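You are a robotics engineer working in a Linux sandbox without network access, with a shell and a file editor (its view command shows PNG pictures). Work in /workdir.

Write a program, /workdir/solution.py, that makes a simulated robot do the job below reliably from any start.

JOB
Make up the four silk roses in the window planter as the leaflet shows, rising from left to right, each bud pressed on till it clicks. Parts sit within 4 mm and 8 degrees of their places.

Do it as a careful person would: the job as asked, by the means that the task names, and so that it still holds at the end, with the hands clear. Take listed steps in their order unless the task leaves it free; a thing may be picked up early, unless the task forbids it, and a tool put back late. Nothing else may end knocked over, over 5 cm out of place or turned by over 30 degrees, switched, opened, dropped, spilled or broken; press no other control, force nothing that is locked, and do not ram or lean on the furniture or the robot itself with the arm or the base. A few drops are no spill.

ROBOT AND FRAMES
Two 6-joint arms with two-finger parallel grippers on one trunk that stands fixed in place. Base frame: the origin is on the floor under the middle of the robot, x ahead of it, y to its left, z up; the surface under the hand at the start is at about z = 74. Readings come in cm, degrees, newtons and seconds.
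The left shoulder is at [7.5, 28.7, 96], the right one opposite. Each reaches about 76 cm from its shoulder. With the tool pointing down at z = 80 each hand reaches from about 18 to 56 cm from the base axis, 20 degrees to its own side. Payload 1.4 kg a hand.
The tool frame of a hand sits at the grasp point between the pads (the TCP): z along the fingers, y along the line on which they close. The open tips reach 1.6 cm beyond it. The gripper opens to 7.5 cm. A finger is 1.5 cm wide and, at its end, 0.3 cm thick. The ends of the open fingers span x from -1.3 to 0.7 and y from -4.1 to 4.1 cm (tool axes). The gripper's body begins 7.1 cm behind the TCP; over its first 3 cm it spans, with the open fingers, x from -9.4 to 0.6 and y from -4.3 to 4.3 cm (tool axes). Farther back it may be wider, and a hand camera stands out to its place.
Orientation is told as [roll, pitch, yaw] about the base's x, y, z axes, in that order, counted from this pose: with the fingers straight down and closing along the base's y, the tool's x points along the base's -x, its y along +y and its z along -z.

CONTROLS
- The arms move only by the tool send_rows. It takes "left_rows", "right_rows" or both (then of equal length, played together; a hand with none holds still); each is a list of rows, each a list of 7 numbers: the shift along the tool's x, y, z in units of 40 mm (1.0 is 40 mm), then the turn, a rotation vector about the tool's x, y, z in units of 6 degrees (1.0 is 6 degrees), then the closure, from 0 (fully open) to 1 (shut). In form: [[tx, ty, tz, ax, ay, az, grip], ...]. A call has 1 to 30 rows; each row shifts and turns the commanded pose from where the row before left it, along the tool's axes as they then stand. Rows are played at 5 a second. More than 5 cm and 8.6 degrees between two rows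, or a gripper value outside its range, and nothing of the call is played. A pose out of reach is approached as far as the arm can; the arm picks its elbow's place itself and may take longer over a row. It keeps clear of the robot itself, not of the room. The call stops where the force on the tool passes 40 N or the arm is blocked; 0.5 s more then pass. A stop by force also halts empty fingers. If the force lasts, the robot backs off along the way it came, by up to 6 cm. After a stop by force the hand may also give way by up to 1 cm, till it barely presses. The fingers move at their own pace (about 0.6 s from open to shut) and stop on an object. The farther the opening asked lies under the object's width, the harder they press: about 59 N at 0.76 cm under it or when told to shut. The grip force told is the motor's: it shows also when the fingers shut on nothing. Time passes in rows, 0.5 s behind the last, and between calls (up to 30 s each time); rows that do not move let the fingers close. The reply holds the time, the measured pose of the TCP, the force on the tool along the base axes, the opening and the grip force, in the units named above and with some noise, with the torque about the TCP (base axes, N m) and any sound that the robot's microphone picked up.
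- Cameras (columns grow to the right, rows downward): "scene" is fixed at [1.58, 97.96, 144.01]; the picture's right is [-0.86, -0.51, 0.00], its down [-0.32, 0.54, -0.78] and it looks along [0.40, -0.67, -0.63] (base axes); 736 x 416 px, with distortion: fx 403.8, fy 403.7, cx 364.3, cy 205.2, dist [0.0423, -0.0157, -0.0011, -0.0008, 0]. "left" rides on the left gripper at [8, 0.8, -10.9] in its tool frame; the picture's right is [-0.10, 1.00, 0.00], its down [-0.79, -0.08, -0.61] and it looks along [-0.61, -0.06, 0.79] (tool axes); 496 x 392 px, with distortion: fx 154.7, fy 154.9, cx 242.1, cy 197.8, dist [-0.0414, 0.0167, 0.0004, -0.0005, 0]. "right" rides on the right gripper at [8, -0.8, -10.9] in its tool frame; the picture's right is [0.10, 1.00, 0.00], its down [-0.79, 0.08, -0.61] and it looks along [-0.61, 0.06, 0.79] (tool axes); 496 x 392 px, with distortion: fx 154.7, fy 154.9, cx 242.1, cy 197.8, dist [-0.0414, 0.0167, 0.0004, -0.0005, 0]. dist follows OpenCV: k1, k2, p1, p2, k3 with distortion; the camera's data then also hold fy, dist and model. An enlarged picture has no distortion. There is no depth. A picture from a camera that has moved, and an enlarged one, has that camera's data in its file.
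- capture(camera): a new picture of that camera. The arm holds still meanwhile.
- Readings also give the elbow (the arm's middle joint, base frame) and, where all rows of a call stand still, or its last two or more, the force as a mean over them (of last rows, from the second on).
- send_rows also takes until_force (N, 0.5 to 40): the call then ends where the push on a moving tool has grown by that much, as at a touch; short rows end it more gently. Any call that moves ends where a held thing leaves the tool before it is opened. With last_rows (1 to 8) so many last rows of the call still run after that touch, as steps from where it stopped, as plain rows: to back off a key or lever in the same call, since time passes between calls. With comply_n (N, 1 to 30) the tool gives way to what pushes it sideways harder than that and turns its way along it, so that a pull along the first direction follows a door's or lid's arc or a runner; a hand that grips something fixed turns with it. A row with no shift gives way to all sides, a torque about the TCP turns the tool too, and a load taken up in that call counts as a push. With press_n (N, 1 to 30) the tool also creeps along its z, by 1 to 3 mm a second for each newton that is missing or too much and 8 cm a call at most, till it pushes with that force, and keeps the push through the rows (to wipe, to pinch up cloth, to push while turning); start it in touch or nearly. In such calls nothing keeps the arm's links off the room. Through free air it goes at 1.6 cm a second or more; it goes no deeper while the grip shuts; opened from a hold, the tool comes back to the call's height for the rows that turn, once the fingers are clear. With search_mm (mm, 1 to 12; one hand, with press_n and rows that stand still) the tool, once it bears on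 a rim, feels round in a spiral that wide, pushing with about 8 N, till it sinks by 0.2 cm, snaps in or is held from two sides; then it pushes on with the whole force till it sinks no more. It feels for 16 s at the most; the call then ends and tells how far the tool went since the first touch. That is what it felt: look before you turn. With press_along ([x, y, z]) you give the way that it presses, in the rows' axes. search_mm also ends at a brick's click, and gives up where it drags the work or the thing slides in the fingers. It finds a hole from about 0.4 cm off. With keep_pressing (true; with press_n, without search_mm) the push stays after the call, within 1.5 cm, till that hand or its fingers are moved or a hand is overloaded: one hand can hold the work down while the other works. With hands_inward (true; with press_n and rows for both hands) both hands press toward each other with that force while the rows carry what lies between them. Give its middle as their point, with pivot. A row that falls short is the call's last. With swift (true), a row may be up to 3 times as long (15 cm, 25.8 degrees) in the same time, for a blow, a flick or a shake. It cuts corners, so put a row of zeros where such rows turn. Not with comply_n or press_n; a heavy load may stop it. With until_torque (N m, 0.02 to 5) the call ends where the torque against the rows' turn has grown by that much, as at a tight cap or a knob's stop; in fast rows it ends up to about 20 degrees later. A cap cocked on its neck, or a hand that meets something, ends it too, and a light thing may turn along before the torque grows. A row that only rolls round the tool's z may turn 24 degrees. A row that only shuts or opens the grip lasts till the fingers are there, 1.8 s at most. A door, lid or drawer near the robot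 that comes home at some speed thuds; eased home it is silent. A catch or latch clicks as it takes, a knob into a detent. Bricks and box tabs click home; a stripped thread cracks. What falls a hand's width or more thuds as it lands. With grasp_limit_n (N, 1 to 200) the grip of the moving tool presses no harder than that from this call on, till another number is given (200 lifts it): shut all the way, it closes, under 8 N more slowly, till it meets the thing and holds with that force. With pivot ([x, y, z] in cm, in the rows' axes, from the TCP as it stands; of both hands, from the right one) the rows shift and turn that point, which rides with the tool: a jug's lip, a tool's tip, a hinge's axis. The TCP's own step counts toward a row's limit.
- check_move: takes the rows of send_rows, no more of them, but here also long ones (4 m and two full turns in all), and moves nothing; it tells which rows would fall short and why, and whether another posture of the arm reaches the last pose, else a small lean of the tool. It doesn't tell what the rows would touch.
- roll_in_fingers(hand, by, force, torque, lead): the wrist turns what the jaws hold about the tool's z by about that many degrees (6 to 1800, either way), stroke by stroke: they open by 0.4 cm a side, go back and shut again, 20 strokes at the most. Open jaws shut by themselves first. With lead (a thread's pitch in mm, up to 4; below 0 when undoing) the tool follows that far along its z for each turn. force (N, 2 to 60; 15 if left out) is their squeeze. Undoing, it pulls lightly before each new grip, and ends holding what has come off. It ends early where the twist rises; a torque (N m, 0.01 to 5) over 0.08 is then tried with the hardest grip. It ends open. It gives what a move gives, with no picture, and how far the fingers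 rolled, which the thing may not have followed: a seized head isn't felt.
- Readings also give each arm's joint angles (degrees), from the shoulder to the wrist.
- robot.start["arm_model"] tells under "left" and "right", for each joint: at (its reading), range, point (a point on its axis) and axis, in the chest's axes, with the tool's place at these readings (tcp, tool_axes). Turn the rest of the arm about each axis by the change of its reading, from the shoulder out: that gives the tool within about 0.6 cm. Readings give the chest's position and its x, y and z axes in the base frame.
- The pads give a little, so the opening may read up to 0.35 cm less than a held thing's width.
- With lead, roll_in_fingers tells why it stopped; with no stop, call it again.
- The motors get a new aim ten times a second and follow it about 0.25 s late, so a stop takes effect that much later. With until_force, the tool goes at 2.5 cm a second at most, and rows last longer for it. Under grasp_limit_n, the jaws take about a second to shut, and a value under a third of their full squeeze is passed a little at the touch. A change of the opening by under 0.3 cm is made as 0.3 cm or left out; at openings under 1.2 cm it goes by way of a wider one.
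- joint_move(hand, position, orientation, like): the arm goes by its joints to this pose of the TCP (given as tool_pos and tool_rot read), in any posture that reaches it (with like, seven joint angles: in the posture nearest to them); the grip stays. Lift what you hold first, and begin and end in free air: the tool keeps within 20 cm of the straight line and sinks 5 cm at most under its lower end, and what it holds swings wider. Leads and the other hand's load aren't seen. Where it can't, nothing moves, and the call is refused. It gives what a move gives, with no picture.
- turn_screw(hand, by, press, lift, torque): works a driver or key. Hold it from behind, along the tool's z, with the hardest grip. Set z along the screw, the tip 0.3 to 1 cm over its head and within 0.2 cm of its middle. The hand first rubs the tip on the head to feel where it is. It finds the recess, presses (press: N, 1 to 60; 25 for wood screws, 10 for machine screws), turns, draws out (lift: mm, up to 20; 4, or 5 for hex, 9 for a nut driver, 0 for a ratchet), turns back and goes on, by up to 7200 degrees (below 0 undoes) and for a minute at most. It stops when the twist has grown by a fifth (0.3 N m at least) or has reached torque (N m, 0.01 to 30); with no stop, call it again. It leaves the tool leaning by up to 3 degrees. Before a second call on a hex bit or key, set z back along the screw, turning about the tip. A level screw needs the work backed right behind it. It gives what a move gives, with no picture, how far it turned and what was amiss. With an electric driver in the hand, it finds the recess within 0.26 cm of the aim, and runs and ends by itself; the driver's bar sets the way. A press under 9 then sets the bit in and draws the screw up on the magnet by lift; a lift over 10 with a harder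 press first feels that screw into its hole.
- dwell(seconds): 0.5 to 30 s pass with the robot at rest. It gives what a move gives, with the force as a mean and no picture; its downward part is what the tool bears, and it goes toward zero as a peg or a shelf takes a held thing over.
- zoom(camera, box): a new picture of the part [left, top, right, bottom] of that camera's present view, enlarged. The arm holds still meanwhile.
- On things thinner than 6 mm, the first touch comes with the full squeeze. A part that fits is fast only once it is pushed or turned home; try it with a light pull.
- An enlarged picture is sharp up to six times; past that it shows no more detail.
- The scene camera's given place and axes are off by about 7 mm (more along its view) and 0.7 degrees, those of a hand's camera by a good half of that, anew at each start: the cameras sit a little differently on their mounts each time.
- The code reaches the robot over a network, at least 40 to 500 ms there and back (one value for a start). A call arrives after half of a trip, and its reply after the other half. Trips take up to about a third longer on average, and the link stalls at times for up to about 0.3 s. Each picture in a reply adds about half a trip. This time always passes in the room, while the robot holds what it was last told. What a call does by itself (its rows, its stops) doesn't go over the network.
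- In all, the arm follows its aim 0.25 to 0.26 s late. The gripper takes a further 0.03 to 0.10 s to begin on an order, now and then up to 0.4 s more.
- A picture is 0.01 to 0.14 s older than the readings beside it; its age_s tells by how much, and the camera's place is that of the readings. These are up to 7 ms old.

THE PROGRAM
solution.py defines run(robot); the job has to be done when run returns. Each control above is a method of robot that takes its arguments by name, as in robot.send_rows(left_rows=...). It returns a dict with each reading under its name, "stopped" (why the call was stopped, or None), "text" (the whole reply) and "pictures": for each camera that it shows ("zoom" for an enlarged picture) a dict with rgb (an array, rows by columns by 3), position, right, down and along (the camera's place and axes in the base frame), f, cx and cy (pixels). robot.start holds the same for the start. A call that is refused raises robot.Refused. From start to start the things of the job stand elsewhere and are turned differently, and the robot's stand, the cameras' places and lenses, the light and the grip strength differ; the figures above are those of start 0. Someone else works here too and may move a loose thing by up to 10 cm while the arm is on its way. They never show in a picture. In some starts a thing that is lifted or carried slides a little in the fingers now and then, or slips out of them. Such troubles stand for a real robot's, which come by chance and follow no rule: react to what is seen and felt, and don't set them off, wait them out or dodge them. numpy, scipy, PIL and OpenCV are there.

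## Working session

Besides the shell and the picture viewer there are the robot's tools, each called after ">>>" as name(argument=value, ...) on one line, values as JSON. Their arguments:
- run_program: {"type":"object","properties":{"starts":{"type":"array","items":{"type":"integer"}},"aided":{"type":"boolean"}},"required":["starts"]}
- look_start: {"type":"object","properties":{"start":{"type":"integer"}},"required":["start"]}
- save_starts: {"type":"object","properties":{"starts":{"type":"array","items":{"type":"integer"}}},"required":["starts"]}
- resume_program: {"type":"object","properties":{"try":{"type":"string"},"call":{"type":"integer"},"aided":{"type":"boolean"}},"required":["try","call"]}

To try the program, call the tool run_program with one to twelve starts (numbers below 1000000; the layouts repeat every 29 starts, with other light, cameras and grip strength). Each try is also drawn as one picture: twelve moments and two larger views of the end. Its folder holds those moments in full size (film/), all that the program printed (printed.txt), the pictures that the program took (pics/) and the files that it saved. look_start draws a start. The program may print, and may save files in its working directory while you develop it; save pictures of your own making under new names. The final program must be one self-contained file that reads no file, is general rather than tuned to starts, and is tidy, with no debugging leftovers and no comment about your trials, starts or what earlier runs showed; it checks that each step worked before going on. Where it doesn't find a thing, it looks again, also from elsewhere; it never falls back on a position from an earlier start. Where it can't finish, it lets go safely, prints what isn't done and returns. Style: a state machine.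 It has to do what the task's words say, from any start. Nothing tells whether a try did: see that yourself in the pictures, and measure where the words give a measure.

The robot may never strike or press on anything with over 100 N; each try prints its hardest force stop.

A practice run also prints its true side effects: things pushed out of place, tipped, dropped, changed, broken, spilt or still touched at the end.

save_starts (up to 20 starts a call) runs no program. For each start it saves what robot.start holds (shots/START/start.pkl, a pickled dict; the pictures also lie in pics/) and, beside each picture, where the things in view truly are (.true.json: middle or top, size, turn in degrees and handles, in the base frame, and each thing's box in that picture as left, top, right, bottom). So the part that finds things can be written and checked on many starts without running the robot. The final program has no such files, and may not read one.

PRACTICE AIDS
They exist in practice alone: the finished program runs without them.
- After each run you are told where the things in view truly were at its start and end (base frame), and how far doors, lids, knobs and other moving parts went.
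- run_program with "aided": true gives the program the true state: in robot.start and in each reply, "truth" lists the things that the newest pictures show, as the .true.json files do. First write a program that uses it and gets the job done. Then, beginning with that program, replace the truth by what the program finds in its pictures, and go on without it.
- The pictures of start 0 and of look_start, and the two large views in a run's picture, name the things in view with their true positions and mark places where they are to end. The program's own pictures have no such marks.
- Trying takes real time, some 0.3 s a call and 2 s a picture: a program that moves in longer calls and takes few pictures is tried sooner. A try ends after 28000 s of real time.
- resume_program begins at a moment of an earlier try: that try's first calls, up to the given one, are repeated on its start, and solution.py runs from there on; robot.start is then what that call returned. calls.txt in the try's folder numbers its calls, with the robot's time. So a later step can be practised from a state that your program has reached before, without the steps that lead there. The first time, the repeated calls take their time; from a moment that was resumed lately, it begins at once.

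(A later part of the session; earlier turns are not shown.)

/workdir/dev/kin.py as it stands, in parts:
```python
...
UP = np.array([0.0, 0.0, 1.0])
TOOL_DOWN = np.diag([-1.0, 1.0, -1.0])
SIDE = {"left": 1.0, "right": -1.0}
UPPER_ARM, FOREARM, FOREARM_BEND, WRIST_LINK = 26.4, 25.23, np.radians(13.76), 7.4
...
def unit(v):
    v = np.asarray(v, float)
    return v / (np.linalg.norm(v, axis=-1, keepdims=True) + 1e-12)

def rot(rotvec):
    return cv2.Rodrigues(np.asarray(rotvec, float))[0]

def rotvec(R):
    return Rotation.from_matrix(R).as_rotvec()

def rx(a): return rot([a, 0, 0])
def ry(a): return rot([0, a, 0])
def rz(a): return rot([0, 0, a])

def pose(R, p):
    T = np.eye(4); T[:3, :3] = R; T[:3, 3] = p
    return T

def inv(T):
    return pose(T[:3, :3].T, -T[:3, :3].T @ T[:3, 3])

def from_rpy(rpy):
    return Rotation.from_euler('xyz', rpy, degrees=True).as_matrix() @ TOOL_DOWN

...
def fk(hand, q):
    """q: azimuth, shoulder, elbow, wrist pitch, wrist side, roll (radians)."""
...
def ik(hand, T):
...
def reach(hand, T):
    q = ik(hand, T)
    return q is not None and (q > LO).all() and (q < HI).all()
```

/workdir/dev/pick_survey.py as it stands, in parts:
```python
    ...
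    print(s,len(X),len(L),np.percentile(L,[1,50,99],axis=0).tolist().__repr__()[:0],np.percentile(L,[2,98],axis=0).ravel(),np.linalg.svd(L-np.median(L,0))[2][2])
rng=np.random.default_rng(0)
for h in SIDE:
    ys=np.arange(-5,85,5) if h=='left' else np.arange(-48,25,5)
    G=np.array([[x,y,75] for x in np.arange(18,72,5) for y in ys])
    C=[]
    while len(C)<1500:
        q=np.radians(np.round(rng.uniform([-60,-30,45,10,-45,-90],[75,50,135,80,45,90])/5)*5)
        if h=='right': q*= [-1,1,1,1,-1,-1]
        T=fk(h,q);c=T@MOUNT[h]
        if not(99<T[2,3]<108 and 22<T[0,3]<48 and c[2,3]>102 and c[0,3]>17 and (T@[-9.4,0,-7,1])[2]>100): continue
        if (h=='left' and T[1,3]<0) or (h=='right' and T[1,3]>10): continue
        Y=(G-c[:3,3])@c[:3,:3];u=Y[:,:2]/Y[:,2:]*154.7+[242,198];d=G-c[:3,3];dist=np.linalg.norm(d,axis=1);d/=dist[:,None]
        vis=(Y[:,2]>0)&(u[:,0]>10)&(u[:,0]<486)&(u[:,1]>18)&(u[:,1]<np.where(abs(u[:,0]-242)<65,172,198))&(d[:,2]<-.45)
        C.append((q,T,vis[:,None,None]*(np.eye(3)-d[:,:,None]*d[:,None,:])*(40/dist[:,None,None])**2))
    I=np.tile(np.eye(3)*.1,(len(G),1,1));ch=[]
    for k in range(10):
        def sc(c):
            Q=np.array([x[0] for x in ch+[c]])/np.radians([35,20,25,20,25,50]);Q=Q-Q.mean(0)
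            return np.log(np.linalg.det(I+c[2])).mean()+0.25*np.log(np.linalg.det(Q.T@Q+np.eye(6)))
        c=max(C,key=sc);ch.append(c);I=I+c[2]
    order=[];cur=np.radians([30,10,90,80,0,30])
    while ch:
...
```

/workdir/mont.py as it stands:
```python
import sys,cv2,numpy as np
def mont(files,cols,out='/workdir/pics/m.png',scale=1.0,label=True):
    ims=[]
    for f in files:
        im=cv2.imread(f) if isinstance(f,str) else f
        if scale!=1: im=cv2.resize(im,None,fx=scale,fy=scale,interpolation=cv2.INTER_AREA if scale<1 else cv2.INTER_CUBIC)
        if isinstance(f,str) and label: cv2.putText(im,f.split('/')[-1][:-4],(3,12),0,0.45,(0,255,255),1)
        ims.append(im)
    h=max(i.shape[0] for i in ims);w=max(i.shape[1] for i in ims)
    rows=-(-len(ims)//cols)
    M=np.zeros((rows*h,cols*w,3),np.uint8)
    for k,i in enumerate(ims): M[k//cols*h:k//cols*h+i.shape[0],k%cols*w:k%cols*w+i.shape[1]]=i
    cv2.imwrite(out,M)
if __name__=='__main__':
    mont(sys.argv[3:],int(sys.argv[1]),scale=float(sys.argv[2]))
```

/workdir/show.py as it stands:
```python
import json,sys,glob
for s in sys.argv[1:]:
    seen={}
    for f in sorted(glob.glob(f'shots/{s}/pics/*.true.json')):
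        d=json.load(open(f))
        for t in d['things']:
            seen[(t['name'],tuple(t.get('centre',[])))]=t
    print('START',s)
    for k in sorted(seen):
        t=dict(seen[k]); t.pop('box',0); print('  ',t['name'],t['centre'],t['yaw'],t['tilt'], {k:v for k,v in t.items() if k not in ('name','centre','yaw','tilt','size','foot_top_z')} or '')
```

```bash
cd /workdir/dev && cat > exp2.py <<'E'
import pickle,time
SURVEY={'left':[(40, 15, 80, 65, 20, 35), (55, 25, 70, 65, 15, 80),(60,10,85,75,0,0), (70, -10, 120, 65, 35, -70),(20, -20, 130, 20, -20, -65), (-15, 25, 90, 30, 40, -75),  (-45, 20, 80, 70, -35, -85),(-30, -5, 95, 80, -20, -40), (-55, 15, 90, 75, -40, 85),(0, -20, 120, 55, 25, 80),
  (-20,5,120,35,0,-20),(30,5,120,40,10,55)],
 'right':[(-70, -15, 125, 80, -40, 80),(-25,10,85,70,0,0), (-45, -15, 115, 60, -25, -80),(-15, 0, 95, 75, -30, -25), (30, -15, 125, 20, -25, -80), (30, 30, 60, 65, -40, -90),(40, 35, 65, 75, 35, -70),(60, -20, 125, 75, 25, -60), (55, 5, 95, 70, 40, 85), (45, 5, 110, 15, 30, 75),(35, 30, 65, 75, -5, 75),
  (20,40,85,35,0,0),(0,15,115,35,-10,-30)]}
def tp(x,y,z,yaw,pitch,roll=0): return pose(rz(np.radians(yaw))@ry(-np.radians(pitch))@TOOL_DOWN@rz(np.radians(roll)),[x,y,z])
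MOUNT={'left':pose(rot(np.radians([-28.45,-31.35,91.8])),[7.98,.8,-11.03]),'right':pose(rot(np.radians([-30.6,-27.75,81.1])),[8.05,-.8,-10.92])}
PARK={'left':fk('left',np.radians([60,-20,110,60,0,0])),'right':fk('right',np.radians([-40,-20,110,60,0,0]))}
def run(robot):
    s=robot.start
    cmd={h:pose(from_rpy(s[h+'_tool_rot']),s[h+'_tool_pos']) for h in SIDE}
    data=[];t0=time.time();last={}
    def play(h,Ts,g=0):
        rows=[]
        for T in Ts:
            D=inv(cmd[h])@T;cmd[h]=T
            rows.append([float(x) for x in [*D[:3,3]/4,*np.degrees(rotvec(D[:3,:3]))/6,g]])
        for i in range(0,len(rows),30): r=robot.send_rows(**{h+'_rows':rows[i:i+30]})
        if r['stopped']: print(r['stopped'])
        last.clear();last.update(r);return r
    def go(h,T1,g=0):
        q0=ik(h,cmd[h]);q1=ik(h,T1)
        for n in range(1,200):
            Ts=[fk(h,q0+(q1-q0)*i/n) for i in range(n+1)]
            Ds=[inv(a)@b for a,b in zip(Ts,Ts[1:])]
            if all(np.linalg.norm(D[:3,3])<4 and np.linalg.norm(rotvec(D[:3,:3]))<.14 for D in Ds): break
        if hasattr(robot,'fake'): print(h,n,T1[:3,3].round(),round(min(min(T[2,3],(T@MOUNT[h])[2,3]-2,(T@[-9.4,0,-7,1])[2]) for T in Ts)),round(max(T[0,3] for T in Ts)),reach(h,T1),end=' | ')
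        return play(h,Ts[1:]+[T1]*2,g)
    def zoom(h,box,tag):
        c=robot.zoom(camera=h,box=[int(b) for b in box])['pictures']['zoom']
        data.append(dict(hand=h,r={k:v for k,v in last.items() if k!='pictures'},pic=c,tag=tag,cmd=cmd[h]))
    def at(h,P,tag,m=6):
        Y=(inv(cmd[h]@MOUNT[h])@[*P,1])[:3];u=Y[:2]/Y[2]*154.7+[242,198];w=np.array([248,196])/m;u=np.clip(u,w,[496,392]-w)
        zoom(h,[*(u-w),*(u+w)],tag)
    go('right',PARK['right'])
    for h in SIDE:
        for k,p in enumerate(SURVEY[h]):
            go(h,fk(h,np.radians(p)))
            zoom(h,[0,10,248,206],'s');zoom(h,[248,10,496,206],'s')
            if k in(1,7,11):
                zoom(h,[160,150,243,216],'tip');zoom(h,[245,150,328,216],'tip')
        go(h,PARK[h])
    if abs(s['left_tool_pos'][1]-9.11)<.3:
        h='right'
        for P,tag in (((47.3,-15.2,75.2),'ring'),((41.2,1.7,75.2),'ring'),((41,-6.5,76),'bud'),((22.7,-9.7,74.8),'calyx')):
            for yaw,pitch in ((20,0),(50,42)):
                go(h,tp(P[0]-(4 if pitch and P[0]>30 else -2),P[1]-(3 if pitch else 0),83,yaw,pitch if P[0]>30 else 5));at(h,P,tag,4)
        go(h,tp(30,-10,90,30,30))
        go(h,tp(53,4,84,35,42));go(h,tp(53,4,79,35,42));at(h,(57.4,8,74.8),'calyx');go(h,tp(53,4,84,35,42))
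        go(h,tp(30,-12,102,90,50));
        for p in ((30,10,96,0,0),(30,10,96,-90,0),(30,10,96,-45,0)):
            go('left',tp(*p));zoom(h,[80,60,410,320],'hand');at(h,cmd['left'][:3,3]+[0,0,3],'hand',5)
        go(h,tp(30,-12,112,90,55))
        for p in ((30,10,92,0,0),(30,10,92,-90,0)):
            go('left',tp(*p));at(h,cmd['left'][:3,3]+[0,0,12],'hand',2.5)
    pickle.dump(data,open('data.pkl','wb'))
E
cat kin.py exp2.py > ../solution.py
cat > fake.py <<'E'
import sys;sys.path.insert(0,'..')
from solution import *
class F:
    fake=1
    start=pickle.load(open('../shots/0/start.pkl','rb'))
    def send_rows(s,**k): return dict(s.start)
    def zoom(s,**k): return {'pictures':{'zoom':0}}
run(F())
E
python3 fake.py
```

```text
right 11 [ 26. -47. 104.] 97 34 True | left 14 [ 38.  52. 102.] 100 40 True | left 5 [ 32.  67. 100.] 100 38 True | left 12 [ 22.  57. 101.] 100 32 True | left 11 [ 26.  47. 101.] 100 26 True | left 11 [ 39.  44. 101.] 97 39 True | left 12 [ 48.   4. 100.] 100 50 True | left 10 [38.  6. 99.] 96 48 True | left 5 [ 29.  20. 104.] 99 38 True | left 20 [ 37.  10. 104.] 103 37 True | left 12 [ 34.  27. 100.] 100 37 True | left 11 [36. 18. 89.] 89 36 True | left 8 [33. 46. 89.] 89 37 True | left 11 [ 19.  52. 104.] 89 33 True | right 17 [ 25. -41. 102.] 101 26 True | right 18 [ 36. -44. 101.] 101 36 True | right 9 [ 28. -48. 100.] 100 36 True | right 6 [ 34. -31. 103.] 100 34 True | right 15 [ 38.  -8. 103.] 101 39 True | right 4 [ 45.   1. 104.] 103 45 True | right 10 [ 47. -13. 101.] 98 47 True | right 7 [ 23. -21.  99.] 99 47 True | right 20 [ 31.  -7. 101.] 99 31 True | right 5 [ 42.  -0. 101.] 100 42 True | right 7 [38. -1. 99.] 99 42 True | right 8 [ 50. -14.  83.] 83 50 True | right 5 [ 40. -29.  86.] 83 50 True | right 10 [ 26. -47. 104.]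 86 40 True | right 16 [ 49. -15.  83.] 83 50 True | right 7 [ 43. -18.  83.] 83 50 True | Traceback (most recent call last):
  File "/workdir/dev/fake.py", line 8, in <module>
    run(F())
    ~~~^^^^^
  File "/workdir/dev/../solution.py", line 116, in run
    go(h,tp(P[0]-(4 if pitch and P[0]>30 else -2),P[1]-(3 if pitch else 0),83,yaw,pitch if P[0]>30 else 5));at(h,P,tag,4)
    ~~^^^^^^^^^^^^^^^^^^^^^^^^^^^^^^^^^^^^^^^^^^^^^^^^^^^^^^^^^^^^^^^^^^^^^^^^^^^^^^^^^^^^^^^^^^^^^^^^^^^^^
  File "/workdir/dev/../solution.py", line 93, in go
    Ts=[fk(h,q0+(q1-q0)*i/n) for i in range(n+1)]
                 ~~^~~
TypeError: unsupported operand type(s) for -: 'NoneType' and 'float'
```

```bash
cd /workdir/dev && python3 - <<'E'
s=open('exp2.py').read()
a=s.index("        for P,tag in");b=s.index("        go(h,tp(30,-12,102")
s=s[:a]+'''        rng=np.random.default_rng(0)
        def view(P,el,dist):
            best=None;P=np.array(P);az0=np.degrees(np.arctan2(P[1]+30,P[0]-6))
            for k in range(3000):
                az=np.radians(az0+rng.uniform(-20,20));e=np.radians(el+rng.uniform(-10,5))
                c=P+dist*rng.uniform(1,1.3)*np.array([-np.cos(e)*np.cos(az),-np.cos(e)*np.sin(az),np.sin(e)])
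                T=tp(0,0,0,az0+rng.uniform(-40,40),rng.uniform(-10,75));T[:3,3]=c-T[:3,:3]@MOUNT[h][:3,3]
                Y=(inv(T@MOUNT[h])@[*P,1])[:3];u=Y[:2]/Y[2]*154.7+[242,198]
                if reach(h,T) and T[2,3]>81 and 40<u[1]<155 and abs(u[0]-242)<100:
                    sc=abs(np.degrees(e)-el)+abs(u[1]-150)/10+abs(u[0]-242)/10
                    if best is None or sc<best[0]: best=(sc,T)
            return best[1]
        def up(T): return pose(T[:3,:3],T[:3,3]+[-2,-1,4])
        for P,tag,els in (((47.3,-15.2,75.2),'ring',(75,45,17)),((38.5,-6.5,76),'bud',(75,45,17)),((23.5,-11.5,75.5),'calyx',(80,60)),((57.4,8,74.8),'calyx',(30,17))):
            for el in els:
                T=view(P,el,18)
                if reach(h,up(cmd[h])): go(h,up(cmd[h]))
                if reach(h,up(T)): go(h,up(T))
                go(h,T);at(h,P,tag,5)
        go(h,tp(45,-5,92,40,50))
'''+s[b:]
s=s.replace("tp(30,-12,112,90,55)","tp(30,-10,109,90,60)")
open('exp2.py','w').write(s)
E
cat kin.py exp2.py > ../solution.py; python3 fake.py | cut -d'|' -f28-
```

```text
 right 10 [ 26. -47. 104.] 86 40 True | right 2 [ 24. -48. 108.] 104 26 True | right 15 [ 47. -17.  86.] 86 48 True | right 2 [ 49. -16.  82.] 82 49 True | right 2 [ 47. -17.  86.] 82 49 True | right 4 [ 41. -16.  89.] 86 47 True | right 2 [ 43. -15.  85.] 85 43 True | right 2 [ 41. -16.  89.] 85 43 True | right 6 [ 40. -18.  86.] 83 42 True | right 2 [ 42. -17.  82.] 79 42 True | right 2 [ 40. -18.  86.] 79 42 True | right 9 [39. -7. 87.] 83 43 True | right 2 [41. -6. 83.] 83 41 True | right 2 [39. -7. 87.] 83 41 True | right 5 [35. -8. 87.] 87 39 True | right 2 [37. -7. 83.] 83 37 True | right 2 [35. -8. 87.] 83 37 True | right 4 [ 31. -12.  86.] 84 35 True | right 2 [ 33. -11.  82.] 80 33 True | right 2 [ 31.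 -12.  86.] 80 33 True | right 9 [ 24. -11.  87.] 84 31 True | right 2 [ 26. -10.  83.] 83 26 True | right 2 [ 24. -11.  87.] 83 26 True | right 3 [ 21. -14.  90.] 87 24 True | right 2 [ 23. -13.  86.] 86 23 True | right 2 [ 21. -14.  90.] 86 23 True | right 10 [50.  4. 87.] 87 50 True | right 2 [52.  5. 83.] 83 52 True | right 2 [50.  4. 87.] 83 52 True | right 4 [52.  5. 86.] 82 52 True | right 2 [54.  6. 82.] 78 54 True | right 5 [45. -5. 92.] 78 54 True | right 8 [ 30. -12. 102.] 91 45 True | left 14 [30. 10. 96.] 96 35 True | left 12 [30. 10. 96.] 96 30 True | left 6 [30. 10. 96.] 96 30 True | right 2 [ 30. -10. 109.] 101 30 True | left 6 [30. 10. 92.] 92 30 True | left 12 [30. 10. 92.] 92 30 True | 
```

>>> run_program(starts=[0,7,11])

```text
start 0: the program ran to its end; ended at 189 s after 146 calls; force stops 0; side effects: none; picture: runs/006_start0/film.png
truly, at the start (base frame, cm): window planter middle [47.2, 25.2, 76.5], turned -91.0 degrees; short rose stem middle [50.6, 57.8, 81.4], turned -93.0 degrees; leaf sprig middle [36.5, 61.0, 77.2], turned -90.0 degrees; rose calyx middle [24.8, 14.8, 74.8], turned -109.0 degrees; yellow petal ring middle [47.3, -15.2, 75.2], turned -15.0 degrees; middle rose stem middle [51.0, 66.8, 82.4], turned -93.0 degrees; leaf sprig middle [29.6, 52.5, 75.0], turned 43.0 degrees; rose calyx middle [29.1, 44.3, 74.8], turned -94.0 degrees; pink petal ring middle [41.2, 1.7, 75.2], turned 161.0 degrees; tall rose stem middle [50.4, 53.3, 83.4], turned -93.0 degrees; leaf sprig middle [59.3, 57.5, 76.0], turned -145.0 degrees; rose calyx middle [57.4, 8.0, 74.8], turned 92.0 degrees; red petal ring middle [65.4, 0.5, 75.2], turned 109.0 degrees; tallest rose stem middle [50.8, 62.3, 84.4], turned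 -93.0 degrees; leaf sprig middle [38.1, 70.9, 76.0], turned -128.0 degrees; rose calyx middle [22.7, -9.7, 74.8], turned -5.0 degrees
truly, at the end (base frame, cm): window planter middle [52.8, 30.3, 76.5], turned -91.0 degrees; short rose stem middle [50.6, 57.8, 81.4], turned -93.0 degrees; leaf sprig middle [36.5, 61.0, 77.2], turned -90.0 degrees; rose calyx middle [24.8, 14.8, 74.8], turned -109.0 degrees; yellow petal ring middle [47.3, -15.2, 75.2], turned -15.0 degrees; middle rose stem middle [51.0, 66.8, 82.4], turned -93.0 degrees; leaf sprig middle [29.6, 52.5, 75.0], turned 43.0 degrees; rose calyx middle [29.1, 44.3, 74.8], turned -94.0 degrees; pink petal ring middle [41.2, 1.7, 75.2], turned 161.0 degrees; tall rose stem middle [50.4, 53.3, 83.4], turned -93.0 degrees; leaf sprig middle [59.3, 57.5, 76.0], turned -145.0 degrees; rose calyx middle [57.4, 8.0, 74.8], turned 92.0 degrees; red petal ring middle [65.4, 0.5, 75.2], turned 109.0 degrees; tallest rose stem middle [50.8, 62.3, 84.4], turned -93.0 degrees; leaf sprig middle [38.1, 70.9, 76.0], turned -128.0 degrees; rose calyx middle [22.7, -9.7, 74.8], turned -5.0 degrees
right 11 [ 26. -47. 104.] 97 34 True | left 14 [ 38.  52. 102.] 100 40 True | left 5 [ 32.  67. 100.] 100 38 True | left 12 [ 22.  57. 101.] 100 32 True | left 11 [ 26.  47. 101.] 100 26 True | left 11 [ 39.  44. 101.] 97 39 True | left 12 [ 48.   4. 100.] 100 50 True | left 10 [38.  6. 99.] 96 48 True | left 5 [ 29.  20. 104.] 99 38 True | left 20 [ 37.  10. 104.] 103 37 True | left 12 [ 34.  27. 100.] 100 37 True | left 11 [36. 18. 89.] 89 36 True | left 8 [33. 46. 89.] 89 37 True | left 11 [ 19.  52. 104.] 89 33 True | right 17 [ 25. -41. 102.] 101 26 True | right 18 [ 36. -44. 101.] 101 36 True | right 9 [ 28. -48. 100.]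 100 36 True | right 6 [ 34. -31. 103.] 100 34 True | right 15 [ 38.  -8. 103.] 101 39 True | right 4 [ 45.   1. 104.] 103 45 True | right 10 [ 47. -13. 101.] 98 47 True | right 7 [ 23. -21.  99.] 99 47 True | right 20 [ 31.  -7. 101.] 99 31 True | right 5 [ 42.  -0. 101.] 100 42 True | right 7 [38. -1. 99.] 99 42 True | right 8 [ 50. -14.  83.] 83 50 True | right 5 [ 40. -29.  86.] 83 50 True | right 10 [ 26. -47. 104.] 86 40 True | right 2 [ 24. -48. 108.] 104 26 True | right 15 [ 47. -17.  86.] 86 48 True | right 2 [ 49. -16.  82.] 82 49 True | right 2 [ 47. -17.  86.] 82 49 True | right 4 [ 41. -16.  89.] 86 47 True | right 2 [ 43. -15.  85.] 85 43 True | right 2 [ 41. -16.  89.] 85 43 True | right 6 [ 40. -18.  86.] 83 42 True | right 2 [ 42. -17.  82.] 79 42 True | right 2 [ 40. -18.  86.] 79 42 True | right 9 [39. -7. 87.] 83 43 True | right 2 [41. -6. 83.] 83 41 True | right 2 [39. -7. 87.] 83 41 True | right 5 [35. -8. 87.] 87 39 True | right 2 [37. -7. 83.] 83 37 True | right 2 [35. -8. 87.] 83 37 True | right 4 [ 31. -12.  86.] 84 35 True | right 2 [ 33. -11.  82.] 80 33 True | right 2 [ 31. -12.  86.] 80 33 True | right 9 [ 24. -11.  87.] 84 31 True | right 2 [ 26. -10.  83.] 83 26 True | right 2 [ 24. -11.  87.] 83 26 True | right 3 [ 21. -14.  90.] 87 24 True | right 2 [ 23. -13.  86.] 86 23 True | right 2 [ 21. -14.  90.] 86 23 True | right 10 [50.  4. 87.] 87 50 True | right 2 [52.  5. 83.] 83 52 True | right 2 [50.  4. 87.] 83 52 True | right 4 [52.  5. 86.] 82 52 True | right 2 [54.  6. 82.] 78 54 True | right 5 [45. -5. 92.] 78 54 True | right 8 [ 30. -12. 102.] 91 45 True | left 14 [30. 10. 96.] 96 35 True | left 12 [30. 10. 96.] 96 30 True | left 6 [30. 10. 96.] 96 30 True | right 2 [ 30. -10. 109.] 101 30 True | left 6 [30. 10. 92.] 92 30 True | left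 12 [30. 10. 92.] 92 30 True |

start 7: the program ran to its end; ended at 114 s after 90 calls; force stops 0; side effects: none; picture: runs/006_start7/film.png
truly, at the start (base frame, cm): window planter middle [47.4, 23.1, 76.5], turned -88.0 degrees; short rose stem middle [45.8, 53.2, 81.4], turned -86.0 degrees; leaf sprig middle [34.5, 61.0, 76.0], turned 161.0 degrees; rose calyx middle [28.9, 33.6, 75.3], turned 66.0 degrees; yellow petal ring middle [45.2, -0.1, 75.2], turned 130.0 degrees; middle rose stem middle [45.2, 62.2, 82.4], turned -86.0 degrees; leaf sprig middle [27.0, 40.5, 76.0], turned 127.0 degrees; rose calyx middle [35.7, 8.8, 75.1], turned 147.0 degrees; pink petal ring middle [58.9, 12.0, 75.2], turned -154.0 degrees; tall rose stem middle [46.1, 48.7, 83.4], turned -86.0 degrees; leaf sprig middle [58.0, 59.6, 76.0], turned -18.0 degrees; rose calyx middle [26.9, 7.5, 74.8], turned 93.0 degrees; red petal ring middle [39.6, -26.4, 75.2], turned 1.0 degrees; tallest rose stem middle [45.5, 57.7, 84.4], turned -86.0 degrees; leaf sprig middle [58.0, 30.2, 76.0], turned -135.0 degrees; rose calyx middle [38.2, 22.5, 74.8], turned -133.0 degrees
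truly, at the end (base frame, cm): window planter middle [47.4, 23.1, 76.5], turned -88.0 degrees; short rose stem middle [45.8, 53.2, 81.4], turned -86.0 degrees; leaf sprig middle [34.5, 61.0, 76.0], turned 161.0 degrees; rose calyx middle [28.9, 33.6, 75.3], turned 66.0 degrees; yellow petal ring middle [45.2, -0.1, 75.2], turned 130.0 degrees; middle rose stem middle [45.2, 62.2, 82.4], turned -86.0 degrees; leaf sprig middle [27.0, 40.5, 76.0], turned 127.0 degrees; rose calyx middle [35.7, 8.8, 75.1], turned 147.0 degrees; pink petal ring middle [58.9, 12.0, 75.2], turned -154.0 degrees; tall rose stem middle [46.1, 48.7, 83.4], turned -86.0 degrees; leaf sprig middle [58.0, 59.6, 76.0], turned -18.0 degrees; rose calyx middle [26.9, 7.5, 74.8], turned 93.0 degrees; red petal ring middle [39.6, -26.4, 75.2], turned 1.0 degrees; tallest rose stem middle [45.5, 57.7, 84.4], turned -86.0 degrees; leaf sprig middle [58.0, 30.2, 76.0], turned -135.0 degrees; rose calyx middle [38.2, 22.5, 74.8], turned -133.0 degrees
right 12 [ 26. -47. 104.] 102 34 True | left 4 [ 38.  52. 102.] 97 38 True | left 5 [ 32.  67. 100.] 100 38 True | left 12 [ 22.  57. 101.] 100 32 True | left 11 [ 26.  47. 101.] 100 26 True | left 11 [ 39.  44. 101.] 97 39 True | left 12 [ 48.   4. 100.] 100 50 True | left 10 [38.  6. 99.] 96 48 True | left 5 [ 29.  20. 104.] 99 38 True | left 20 [ 37.  10. 104.] 103 37 True | left 12 [ 34.  27. 100.] 100 37 True | left 11 [36. 18. 89.] 89 36 True | left 8 [33. 46. 89.] 89 37 True | left 11 [ 19.  52. 104.] 89 33 True | right 17 [ 25. -41. 102.] 101 26 True | right 18 [ 36. -44. 101.] 101 36 True | right 9 [ 28. -48. 100.] 100 36 True | right 6 [ 34. -31. 103.] 100 34 True | right 15 [ 38.  -8. 103.] 101 39 True | right 4 [ 45.   1. 104.] 103 45 True | right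 10 [ 47. -13. 101.] 98 47 True | right 7 [ 23. -21.  99.] 99 47 True | right 20 [ 31.  -7. 101.] 99 31 True | right 5 [ 42.  -0. 101.] 100 42 True | right 7 [38. -1. 99.] 99 42 True | right 8 [ 50. -14.  83.] 83 50 True | right 5 [ 40. -29.  86.] 83 50 True | right 10 [ 26. -47. 104.] 86 40 True |

start 11: the program ran to its end; ended at 92 s after 90 calls; force stops 0; side effects: none; picture: runs/006_start11/film.png
truly, at the start (base frame, cm): window planter middle [39.4, 7.6, 76.5], turned 87.0 degrees; short rose stem middle [45.2, 37.2, 81.4], turned -92.0 degrees; leaf sprig middle [55.1, 35.7, 76.0], turned 124.0 degrees; rose calyx middle [30.4, 16.2, 74.8], turned -99.0 degrees; yellow petal ring middle [54.3, -13.5, 75.2], turned -164.0 degrees; middle rose stem middle [45.4, 46.2, 82.4], turned -92.0 degrees; leaf sprig middle [26.8, 25.6, 76.0], turned -92.0 degrees; rose calyx middle [55.1, 21.4, 74.8], turned -1.0 degrees; pink petal ring middle [38.3, -37.7, 75.2], turned 155.0 degrees; tall rose stem middle [45.0, 32.7, 83.4], turned -92.0 degrees; leaf sprig middle [40.4, 44.0, 75.2], turned 23.0 degrees; rose calyx middle [21.6, 2.4, 74.8], turned -6.0 degrees; red petal ring middle [38.7, -19.7, 75.2], turned 31.0 degrees; tallest rose stem middle [45.3, 41.7, 84.4], turned -92.0 degrees; leaf sprig middle [48.0, 56.3, 76.0], turned 174.0 degrees; rose calyx middle [54.4, 11.2, 74.8], turned 85.0 degrees
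truly, at the end (base frame, cm): window planter middle [39.4, 7.6, 76.5], turned 87.0 degrees; short rose stem middle [45.2, 37.2, 81.4], turned -92.0 degrees; leaf sprig middle [55.1, 35.7, 76.0], turned 124.0 degrees; rose calyx middle [30.4, 16.2, 74.8], turned -99.0 degrees; yellow petal ring middle [54.3, -13.5, 75.2], turned -164.0 degrees; middle rose stem middle [45.4, 46.2, 82.4], turned -92.0 degrees; leaf sprig middle [26.8, 25.6, 76.0], turned -92.0 degrees; rose calyx middle [55.1, 21.4, 74.8], turned -1.0 degrees; pink petal ring middle [38.3, -37.7, 75.2], turned 155.0 degrees; tall rose stem middle [45.0, 32.7, 83.4], turned -92.0 degrees; leaf sprig middle [40.4, 44.0, 75.2], turned 23.0 degrees; rose calyx middle [21.6, 2.4, 74.8], turned -6.0 degrees; red petal ring middle [38.7, -19.7, 75.2], turned 31.0 degrees; tallest rose stem middle [45.3, 41.7, 84.4], turned -92.0 degrees; leaf sprig middle [48.0, 56.3, 76.0], turned 174.0 degrees; rose calyx middle [54.4, 11.2, 74.8], turned 85.0 degrees
right 7 [ 26. -47. 104.] 98 31 True | left 5 [ 38.  52. 102.] 98 38 True | left 5 [ 32.  67. 100.] 100 38 True | left 12 [ 22.  57. 101.] 100 32 True | left 11 [ 26.  47. 101.] 100 26 True | left 11 [ 39.  44. 101.] 97 39 True | left 12 [ 48.   4. 100.] 100 50 True | left 10 [38.  6. 99.] 96 48 True | left 5 [ 29.  20. 104.] 99 38 True | left 20 [ 37.  10. 104.] 103 37 True | left 12 [ 34.  27. 100.] 100 37 True | left 11 [36. 18. 89.] 89 36 True | left 8 [33. 46. 89.] 89 37 True | left 11 [ 19.  52. 104.] 89 33 True | right 17 [ 25. -41. 102.] 101 26 True | right 18 [ 36. -44. 101.] 101 36 True | right 9 [ 28. -48. 100.] 100 36 True | right 6 [ 34. -31. 103.] 100 34 True | right 15 [ 38.  -8. 103.] 101 39 True | right 4 [ 45.   1. 104.] 103 45 True | right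 10 [ 47. -13. 101.] 98 47 True | right 7 [ 23. -21.  99.] 99 47 True | right 20 [ 31.  -7. 101.] 99 31 True | right 5 [ 42.  -0. 101.] 100 42 True | right 7 [38. -1. 99.] 99 42 True | right 8 [ 50. -14.  83.] 83 50 True | right 5 [ 40. -29.  86.] 83 50 True | right 10 [ 26. -47. 104.] 86 40 True |
```

```bash
cd /workdir; python3 - <<'E'
import pickle,cv2
from mont import mont
D=pickle.load(open('runs/006_start0/data.pkl','rb'))
g=lambda tags:[d['pic']['rgb'][::-1,::-1,::-1].copy() for d in D if d['tag'] in tags]
mont(g(('ring','bud','calyx'))+g(('tip',))[:2],4,'pics/m.png',0.9)
mont(g(('hand',)),4,'pics/m2.png',0.8)
print([(i,d['tag']) for i,d in enumerate(D) if d['tag']!='s'])
E
```

```text
[(4, 'tip'), (5, 'tip'), (18, 'tip'), (19, 'tip'), (28, 'tip'), (29, 'tip'), (34, 'tip'), (35, 'tip'), (48, 'tip'), (49, 'tip'), (58, 'tip'), (59, 'tip'), (62, 'ring'), (63, 'ring'), (64, 'ring'), (65, 'bud'), (66, 'bud'), (67, 'bud'), (68, 'calyx'), (69, 'calyx'), (70, 'calyx'), (71, 'calyx'), (72, 'hand'), (73, 'hand'), (74, 'hand'), (75, 'hand'), (76, 'hand'), (77, 'hand'), (78, 'hand'), (79, 'hand')]
```

View /workdir/pics/m.png

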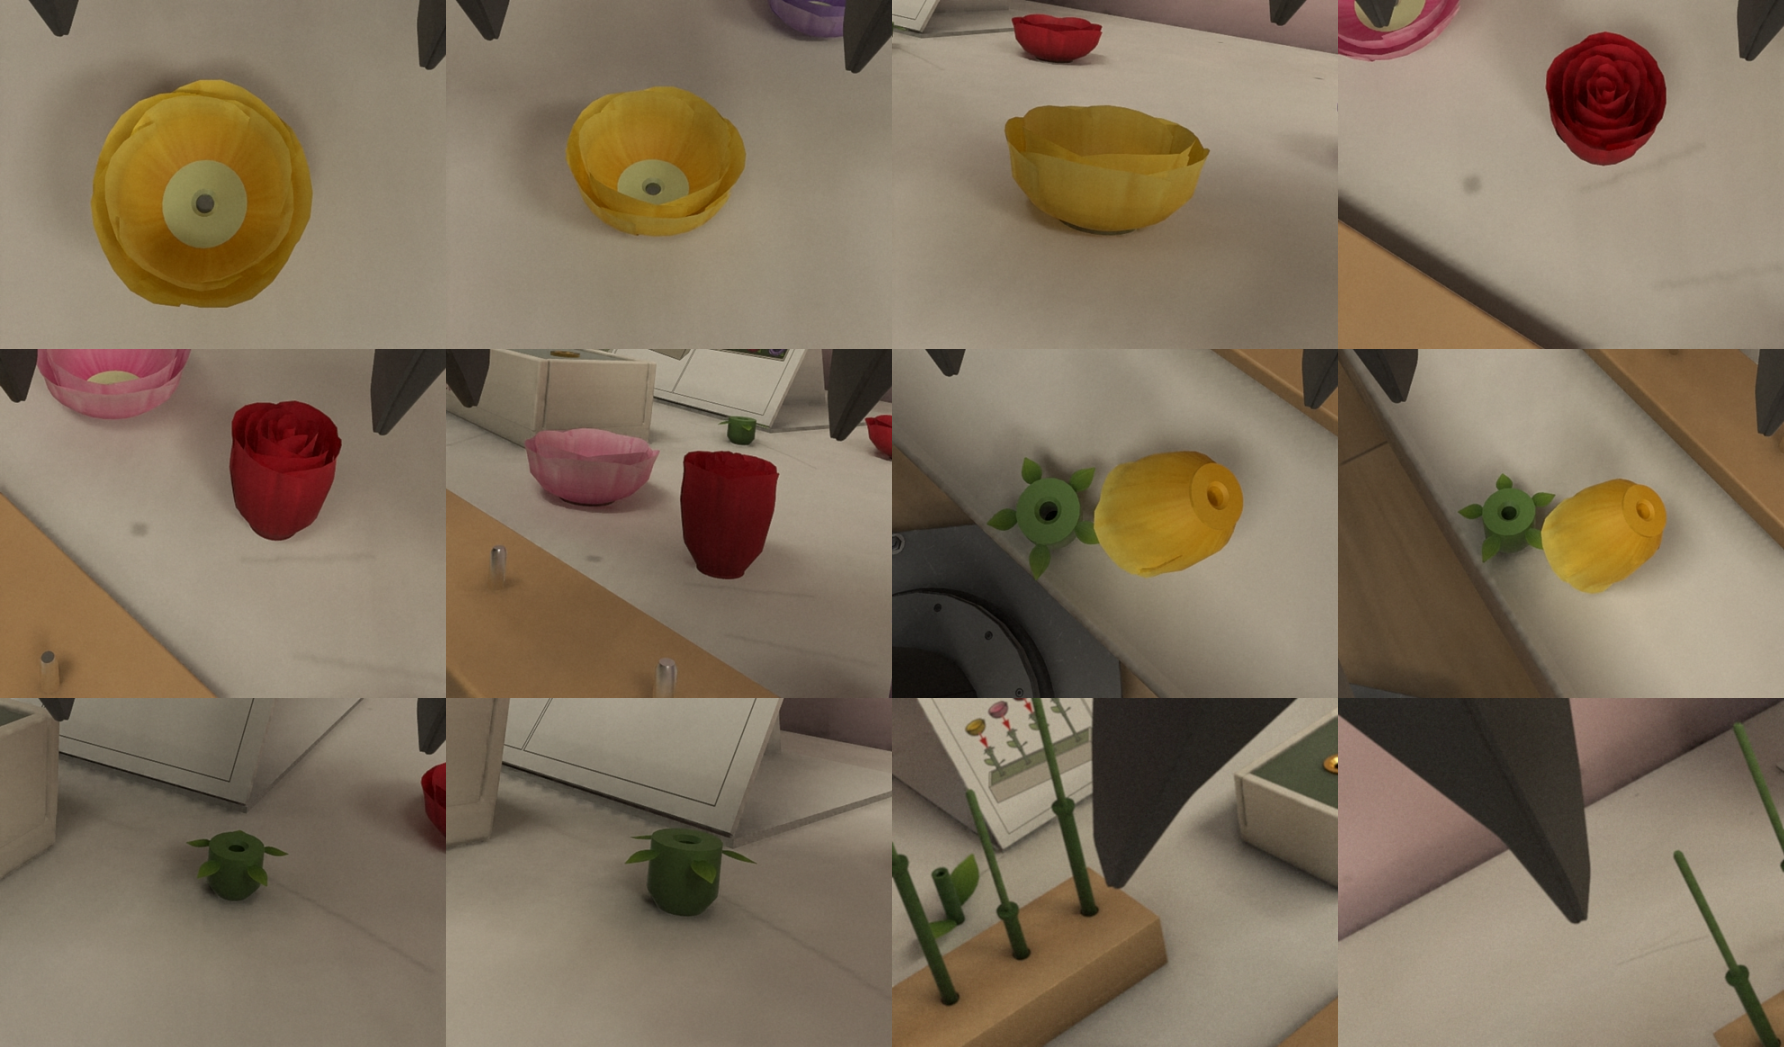

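View /workdir/pics/m2.png

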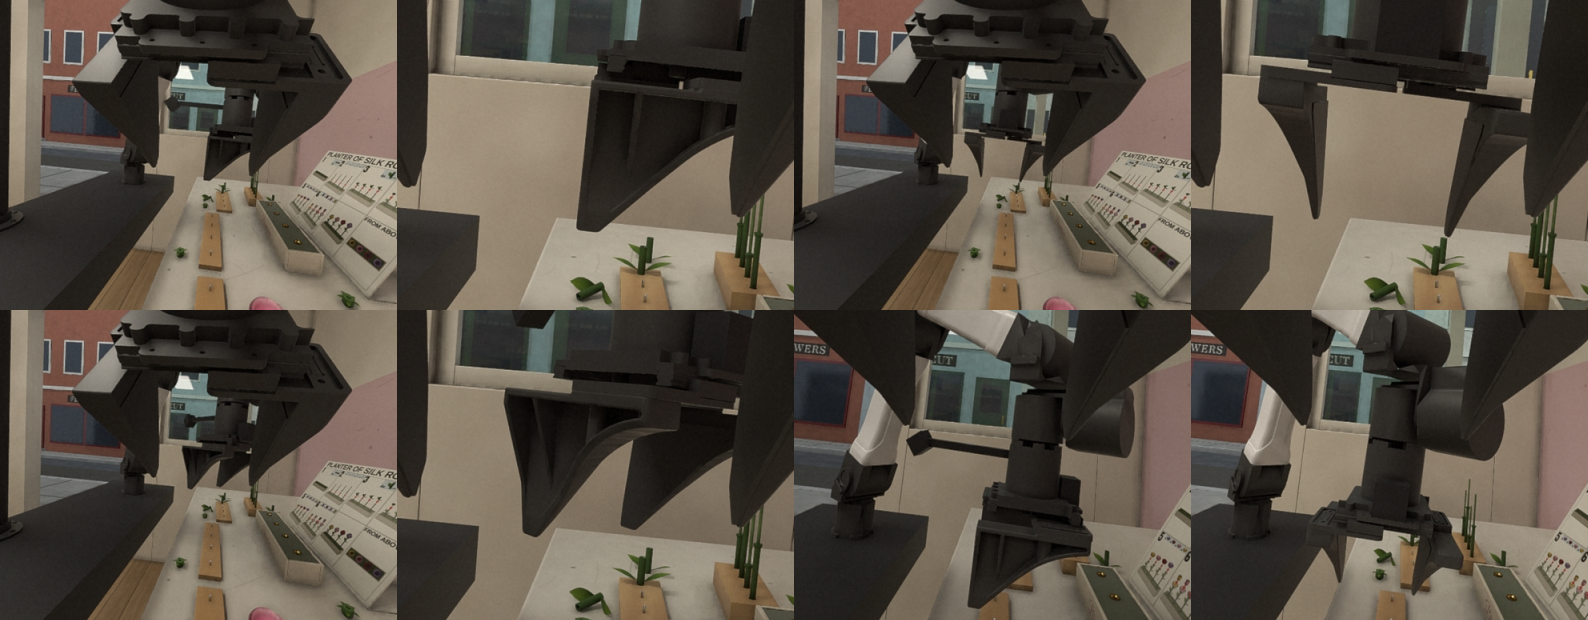

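```bash
cd /workdir
cd dev && cat > cal_try.py <<'E'
import pickle,sys,time
from kin import *
np.set_printoptions(precision=2,suppress=True,linewidth=220)
def camT(c): 
    R=np.array([c['right'],c['down'],c['along']]).T;u,_,v=np.linalg.svd(R);return pose(u@v,c['position'])
def torques(h,q):
    base = np.array([6.0, 30.0 * SIDE[h], 96.0]);ax=[];pt=[]
    R = rz(q[0]); p = base + R @ [2, 0, 0];ax.append(UP);pt.append(base)
    ax.append(R[:,1]);pt.append(p);R = R @ ry(q[1]); p = p + R[:, 2] * UPPER_ARM
    ax.append(R[:,1]);pt.append(p);R = R @ ry(q[2]); p = p + R @ ry(-FOREARM_BEND)[:, 2] * FOREARM
    ax.append(R[:,1]);pt.append(p);R = R @ ry(q[3]); p = p + R[:, 2] * WRIST_LINK
    ax.append(R[:,0]);pt.append(p);R = R @ rx(q[4]) @ rz(q[5]);ax.append(R[:,2]);pt.append(p)
    ms=[(1,1.4,(pt[1]+pt[2])/2),(2,1.0,(pt[2]+pt[3])/2),(3,0.47,(pt[3]+pt[4])/2),(4,0.4,p+R[:,2]*2),(5,0.7,p+R@[0.5,0,8])]
    return np.array([sum(np.cross(c-pt[j],[0,0,-9.81*m])@ax[j] for k,m,c in ms if k>=j)/100 for j in range(6)])
d1=np.radians(1);NP=37
def prep(run,src='cam'):
    A=pickle.load(open(f'../runs/{run}/data.pkl','rb'))
    mount={}
    for d in A: h=d['hand'];d['tool']=pose(from_rpy(d['r'][h+'_tool_rot']),d['r'][h+'_tool_pos']);d['read']=camT(d['pic'])
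    for h in SIDE:
        M=np.mean([inv(o['tool'])@o['read'] for o in A if o['hand']==h],0);u,_,v=np.linalg.svd(M[:3,:3]);M[:3,:3]=u@v;mount[h]=M
    for d in A:
        h=d['hand'];j=np.array(d['r'][h+'_joint angles']);s=SIDE[h]
        d['q']={'cam':ik(h,d['read']@inv(mount[h])),'tool':ik(h,d['tool']),'joint':np.radians([-s*j[0],j[1],j[3],j[4],-s*(j[5]-90),-s*j[6]])}[src]
        d['tau']=torques(h,d['q']);d['mount']=mount[h]
    return A
def cam(o,x):
    h=o['hand'];p=x[:NP] if h=='left' else x[NP:]
    q=o['q']+p[:6]+p[12:18]*o['tau']+p[18:24]*np.tanh(o['tau']/0.05)+p[24:30]*(o['q']-np.radians([0,10,90,60,0,0]))
    return pose(rot(p[30:33]),p[33:36]+np.array([6,30*SIDE[h],92])-rot(p[30:33])@[6,30*SIDE[h],92])@fk(h,q)@o['mount']@pose(rot(p[6:9]),p[9:12])@np.diag([1,1,1+p[36],1])
def match(D):
    sift=cv2.SIFT_create(nfeatures=500,contrastThreshold=0.01,enable_precise_upscale=True)
    for d in D:
        c=d['pic'];g=cv2.cvtColor(c['rgb'],cv2.COLOR_RGB2GRAY);g=cv2.GaussianBlur(g,(0,0),0.7)
        k,de=sift.detectAndCompute(g,None)
        u=(np.array([x.pt for x in k])-[c['cx'],c['cy']])/c['f']
        ok=(np.array([x.size for x in k])<14)&~((u[:,1]>-.22)&(abs(u[:,0])>.17)&(abs(u[:,0])<.55))
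        de=de[ok];d['u']=unit(np.c_[u[ok],np.ones(ok.sum())]);d['de']=np.sqrt(de/de.sum(1,keepdims=True))
    M=[]
    for i,a in enumerate(D):
        for j,b in enumerate(D[:i]):
            if np.linalg.norm(a['read'][:3,3]-b['read'][:3,3])<2 or min(len(a['u']),len(b['u']))<5: continue
            S=np.sqrt(np.maximum(2-2*a['de']@b['de'].T,0));k=S.argmin(1);two=np.partition(S,1,axis=1)[:,:2]
            ok=(two[:,0]<.75*two[:,1])&(S.argmin(0)[k]==np.arange(len(k)))&(two[:,0]<.45)
            M+=[np.r_[i,j,a['u'][m],b['u'][k[m]]] for m in np.flatnonzero(ok)]
    return np.array(M)
def resid(D,M,x):
    T=np.array([cam(d,x) for d in D]);i=M[:,0].astype(int);j=M[:,1].astype(int)
    a=unit(np.einsum('nij,nj->ni',T[i,:3,:3],M[:,2:5]));b=unit(np.einsum('nij,nj->ni',T[j,:3,:3],M[:,5:]));t=unit(T[j,:3,3]-T[i,:3,3])
    return (t*np.cross(a,b)).sum(1)/np.sqrt((np.cross(t,a)**2+np.cross(t,b)**2).sum(1))*310
def solve(D,M,sig,mu=None):
    sig=np.array(sig*2);mu=np.zeros(2*NP) if mu is None else np.array(mu*2);x=mu.copy();act=np.flatnonzero(sig>1e-5)
    for it in range(24):
        c=max(.5,20*.7**it);r=resid(D,M,x)
        if it%8==0: J=np.array([(resid(D,M,x+np.eye(2*NP)[k]*1e-5)-r)/1e-5 for k in act]).T
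        w=1/(1+(r/c/2)**2)**2/c**2*.3
        H=J.T@(J*w[:,None])+np.diag(1/sig[act]**2);x[act]-=np.linalg.solve(H,J.T@(w*r)+(x-mu)[act]/sig[act]**2)
    sd=np.zeros(2*NP);sd[act]=np.sqrt(np.diag(np.linalg.inv(H)))
    return x,r,sd
z=1e-6;d=d1
MODELS={'sag':[d,.7*d,.7*d]+[3*d]*3+[.4*d]*3+[.4]*3+[z,.1*d,.2*d,.6*d,.6*d,z]+[z]*19,
 'play':[d,.7*d,.7*d]+[3*d]*3+[.4*d]*3+[.4]*3+[z,.1*d,.2*d,.6*d,.6*d,z]+[z]*4+[.3*d]*2+[z]*13,
 'f':[d,.7*d,.7*d]+[3*d]*3+[.4*d]*3+[.4]*3+[z,.1*d,.2*d,.6*d,.6*d,z]+[z]*4+[.3*d]*2+[z]*12+[.01],
 'all':[d,.7*d,.7*d]+[3*d]*3+[.4*d]*3+[.4]*3+[z,.1*d,.2*d,.6*d,.6*d,z]+[z]*4+[.3*d]*2+[.01]*6+[.3*d]*3+[.2]*3+[.01]}
if __name__=='__main__':
  for run in sys.argv[1:]:
    M=None
    for src,name in (('tool','play'),('cam','sag'),('cam','play'),('cam','f'),('cam','all')):
        A=prep(run,src);D=[a for a in A if a['tag']=='s']
        if M is None: t=time.time();M=match(D);print(time.time()-t,A[0]['mount'][:3,3],A[-1]['mount'][:3,3],np.degrees(rotvec(A[0]['mount'][:3,:3])),np.degrees(rotvec(A[-1]['mount'][:3,:3])))
        x,r,sd=solve(D,M,MODELS[name]);ok=abs(r)<1.5
        print(run,src,name,len(M),ok.sum(),'med',np.median(abs(r[ok])).round(3))
        if name in('f','all'):
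          for p in (x[:NP],x[NP:]): print('   off',p[:6]/d,'cam',p[6:9]/d,p[9:12],'sag',p[13:17]/d,'play',p[22:24]/d,p[36:]*100, *((p[24:30]*100,p[30:33]/d,p[33:36]) if name=='all' else ()))
    print(np.bincount(M[ok,:2].astype(int).ravel()))
E
python3 cal_try.py 006_start0 006_start7 006_start11
```

```text
2.789888381958008 [  7.98   0.83 -11.01] [  8.04  -0.8  -10.92] [-28.4  -31.42  91.87] [-30.52 -27.77  81.19]
006_start0 tool play 6525 1869 med 0.232
006_start0 cam sag 6525 1867 med 0.231
006_start0 cam play 6525 1865 med 0.226
006_start0 cam f 6525 1866 med 0.221
   off [ 0.87 -0.42 -0.78  0.51  2.99 -0.54] cam [-0.28 -0.1  -0.07] [-0.05  0.12  0.33] sag [0.06 0.19 0.09 0.68] play [ 0.16 -0.18] [-0.9]
   off [ 0.11  0.22 -0.18  0.56  0.25 -0.91] cam [ 0.21 -0.03 -0.07] [ 0.1   0.43 -0.04] sag [ 0.03 -0.04  0.34  0.55] play [0.09 0.02] [-0.04]
006_start0 cam all 6525 1866 med 0.199
   off [ 0.61 -0.18 -0.32 -0.12  2.97 -0.56] cam [-0.23 -0.1  -0.07] [-0.05  0.11  0.35] sag [0.02 0.22 0.28 0.39] play [ 0.1  -0.17] [-0.6] [-0.2  -0.03 -0.55 -0.   -0.73 -0.05] [-0.06  0.01  0.06] [ 0.03  0.03 -0.02]
   off [ 0.05  0.06  0.11  0.18  0.25 -0.91] cam [ 0.37  0.01 -0.03] [0.06 0.44 0.12] sag [0.04 0.02 0.37 0.36] play [ 0.17 -0.36] [0.18] [ 0.05  0.36  0.14 -0.04 -0.26 -0.3 ] [ 0.1  -0.01  0.  ] [-0.03 -0.03  0.02]
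[185  40  42  13 147   6 119  34 130  43   6  32 146 139 108 107  69 159  24 140  45  11  20  22  66  21  15  32   2  15  37  84 365  51 283  29   6  20  88  22  31 224  34 246  26 205   5  16   5  17]
2.686375856399536 [  7.99   0.74 -11.02] [  8.    -0.77 -10.9 ] [-28.41 -31.35  91.81] [-30.56 -27.7   81.16]
006_start7 tool play 6092 1855 med 0.269
006_start7 cam sag 6092 1851 med 0.26
006_start7 cam play 6092 1862 med 0.237
006_start7 cam f 6092 1858 med 0.234
   off [ 1.82  1.01 -0.5   2.39 -0.9   1.62] cam [0.08 0.24 0.12] [ 0.38 -0.24 -0.32] sag [0.02 0.13 0.47 0.87] play [ 0.25 -0.11] [-0.51]
   off [ 2.27  1.4  -0.25 -1.92  1.23 -1.14] cam [0.22 0.35 0.14] [ 0.39 -0.08  0.43] sag [ 0.   -0.09  0.5  -0.28] play [0.27 0.17] [-0.56]
006_start7 cam all 6092 1891 med 0.212
   off [ 1.52  0.5  -0.12  2.3  -0.9   1.64] cam [0.11 0.25 0.12] [ 0.38 -0.17 -0.34] sag [0.06 0.09 0.6  0.22] play [ 0.17 -0.21] [-0.52] [-0.   -0.29  0.18  0.37 -0.74 -0.1 ] [0.06 0.06 0.14] [ 0.13 -0.11 -0.09]
   off [ 1.83  1.07 -0.36 -1.6   1.24 -1.09] cam [0.27 0.37 0.15] [ 0.39 -0.08  0.49] sag [ 0.02 -0.02 -0.04 -0.79] play [ 0.31 -0.37] [-0.15] [ 0.08 -0.29 -0.41 -1.14 -0.75 -0.32] [ 0.16 -0.06  0.16] [-0.13  0.11  0.09]
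[142  23  46   3 122   4  90  40  45  33  11  52 182 207 109 100  82 145  27 103  59  33  56  16  67   9  15  20   2  22  22  75 295  55 259  50  16  27  69  24  28 313  36 326  65 217   3   9   6  22]
2.6668548583984375 [  8.03   0.77 -11.06] [  8.    -0.79 -10.87] [-28.43 -31.37  91.82] [-30.54 -27.75  81.16]
006_start11 tool play 8109 3133 med 0.193
006_start11 cam sag 8109 3123 med 0.192
006_start11 cam play 8109 3149 med 0.194
006_start11 cam f 8109 3157 med 0.186
   off [ 0.66 -1.34 -0.22 -5.02 -0.73 -0.03] cam [ 0.42 -0.05  0.  ] [-0.15 -0.    0.48] sag [ 0.08  0.44 -0.03  0.27] play [ 0.29 -0.19] [-0.25]
   off [ 0.29  0.25 -0.62 -4.83 -0.92  4.95] cam [-0.19 -0.09  0.01] [ 0.11  0.07 -0.  ] sag [0.05 0.18 0.08 0.88] play [0.08 0.06] [-0.3]
006_start11 cam all 8109 3171 med 0.162
   off [ 0.32 -0.27 -0.32 -4.96 -0.78 -0.2 ] cam [ 0.35 -0.07 -0.02] [-0.13  0.01  0.27] sag [ 0.03  0.27  0.06 -0.42] play [ 0.31 -0.36] [-0.12] [-0.42  0.21  0.19  0.31 -0.29 -0.11] [0.01 0.19 0.03] [0.02 0.18 0.05]
   off [ 0.21  0.38 -0.78 -4.83 -0.9   4.93] cam [-0.07 -0.02  0.09] [0.02 0.09 0.17] sag [ 0.03  0.22 -0.29 -0.62] play [ 0.16 -0.39] [-0.38] [-0.04 -0.28 -0.43 -0.82 -1.21 -0.31] [-0.12 -0.19  0.02] [-0.02 -0.18 -0.05]
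[515  25  30   2  43   1  24  49   4  14  81 139 460 103 279  40  57 439  47 411  48  45  21  28  71  15  16 171   6  30  74 179 450  50 203  23 162  19 281  12  43 461 368 378  29 308   4  16  31  37]
```

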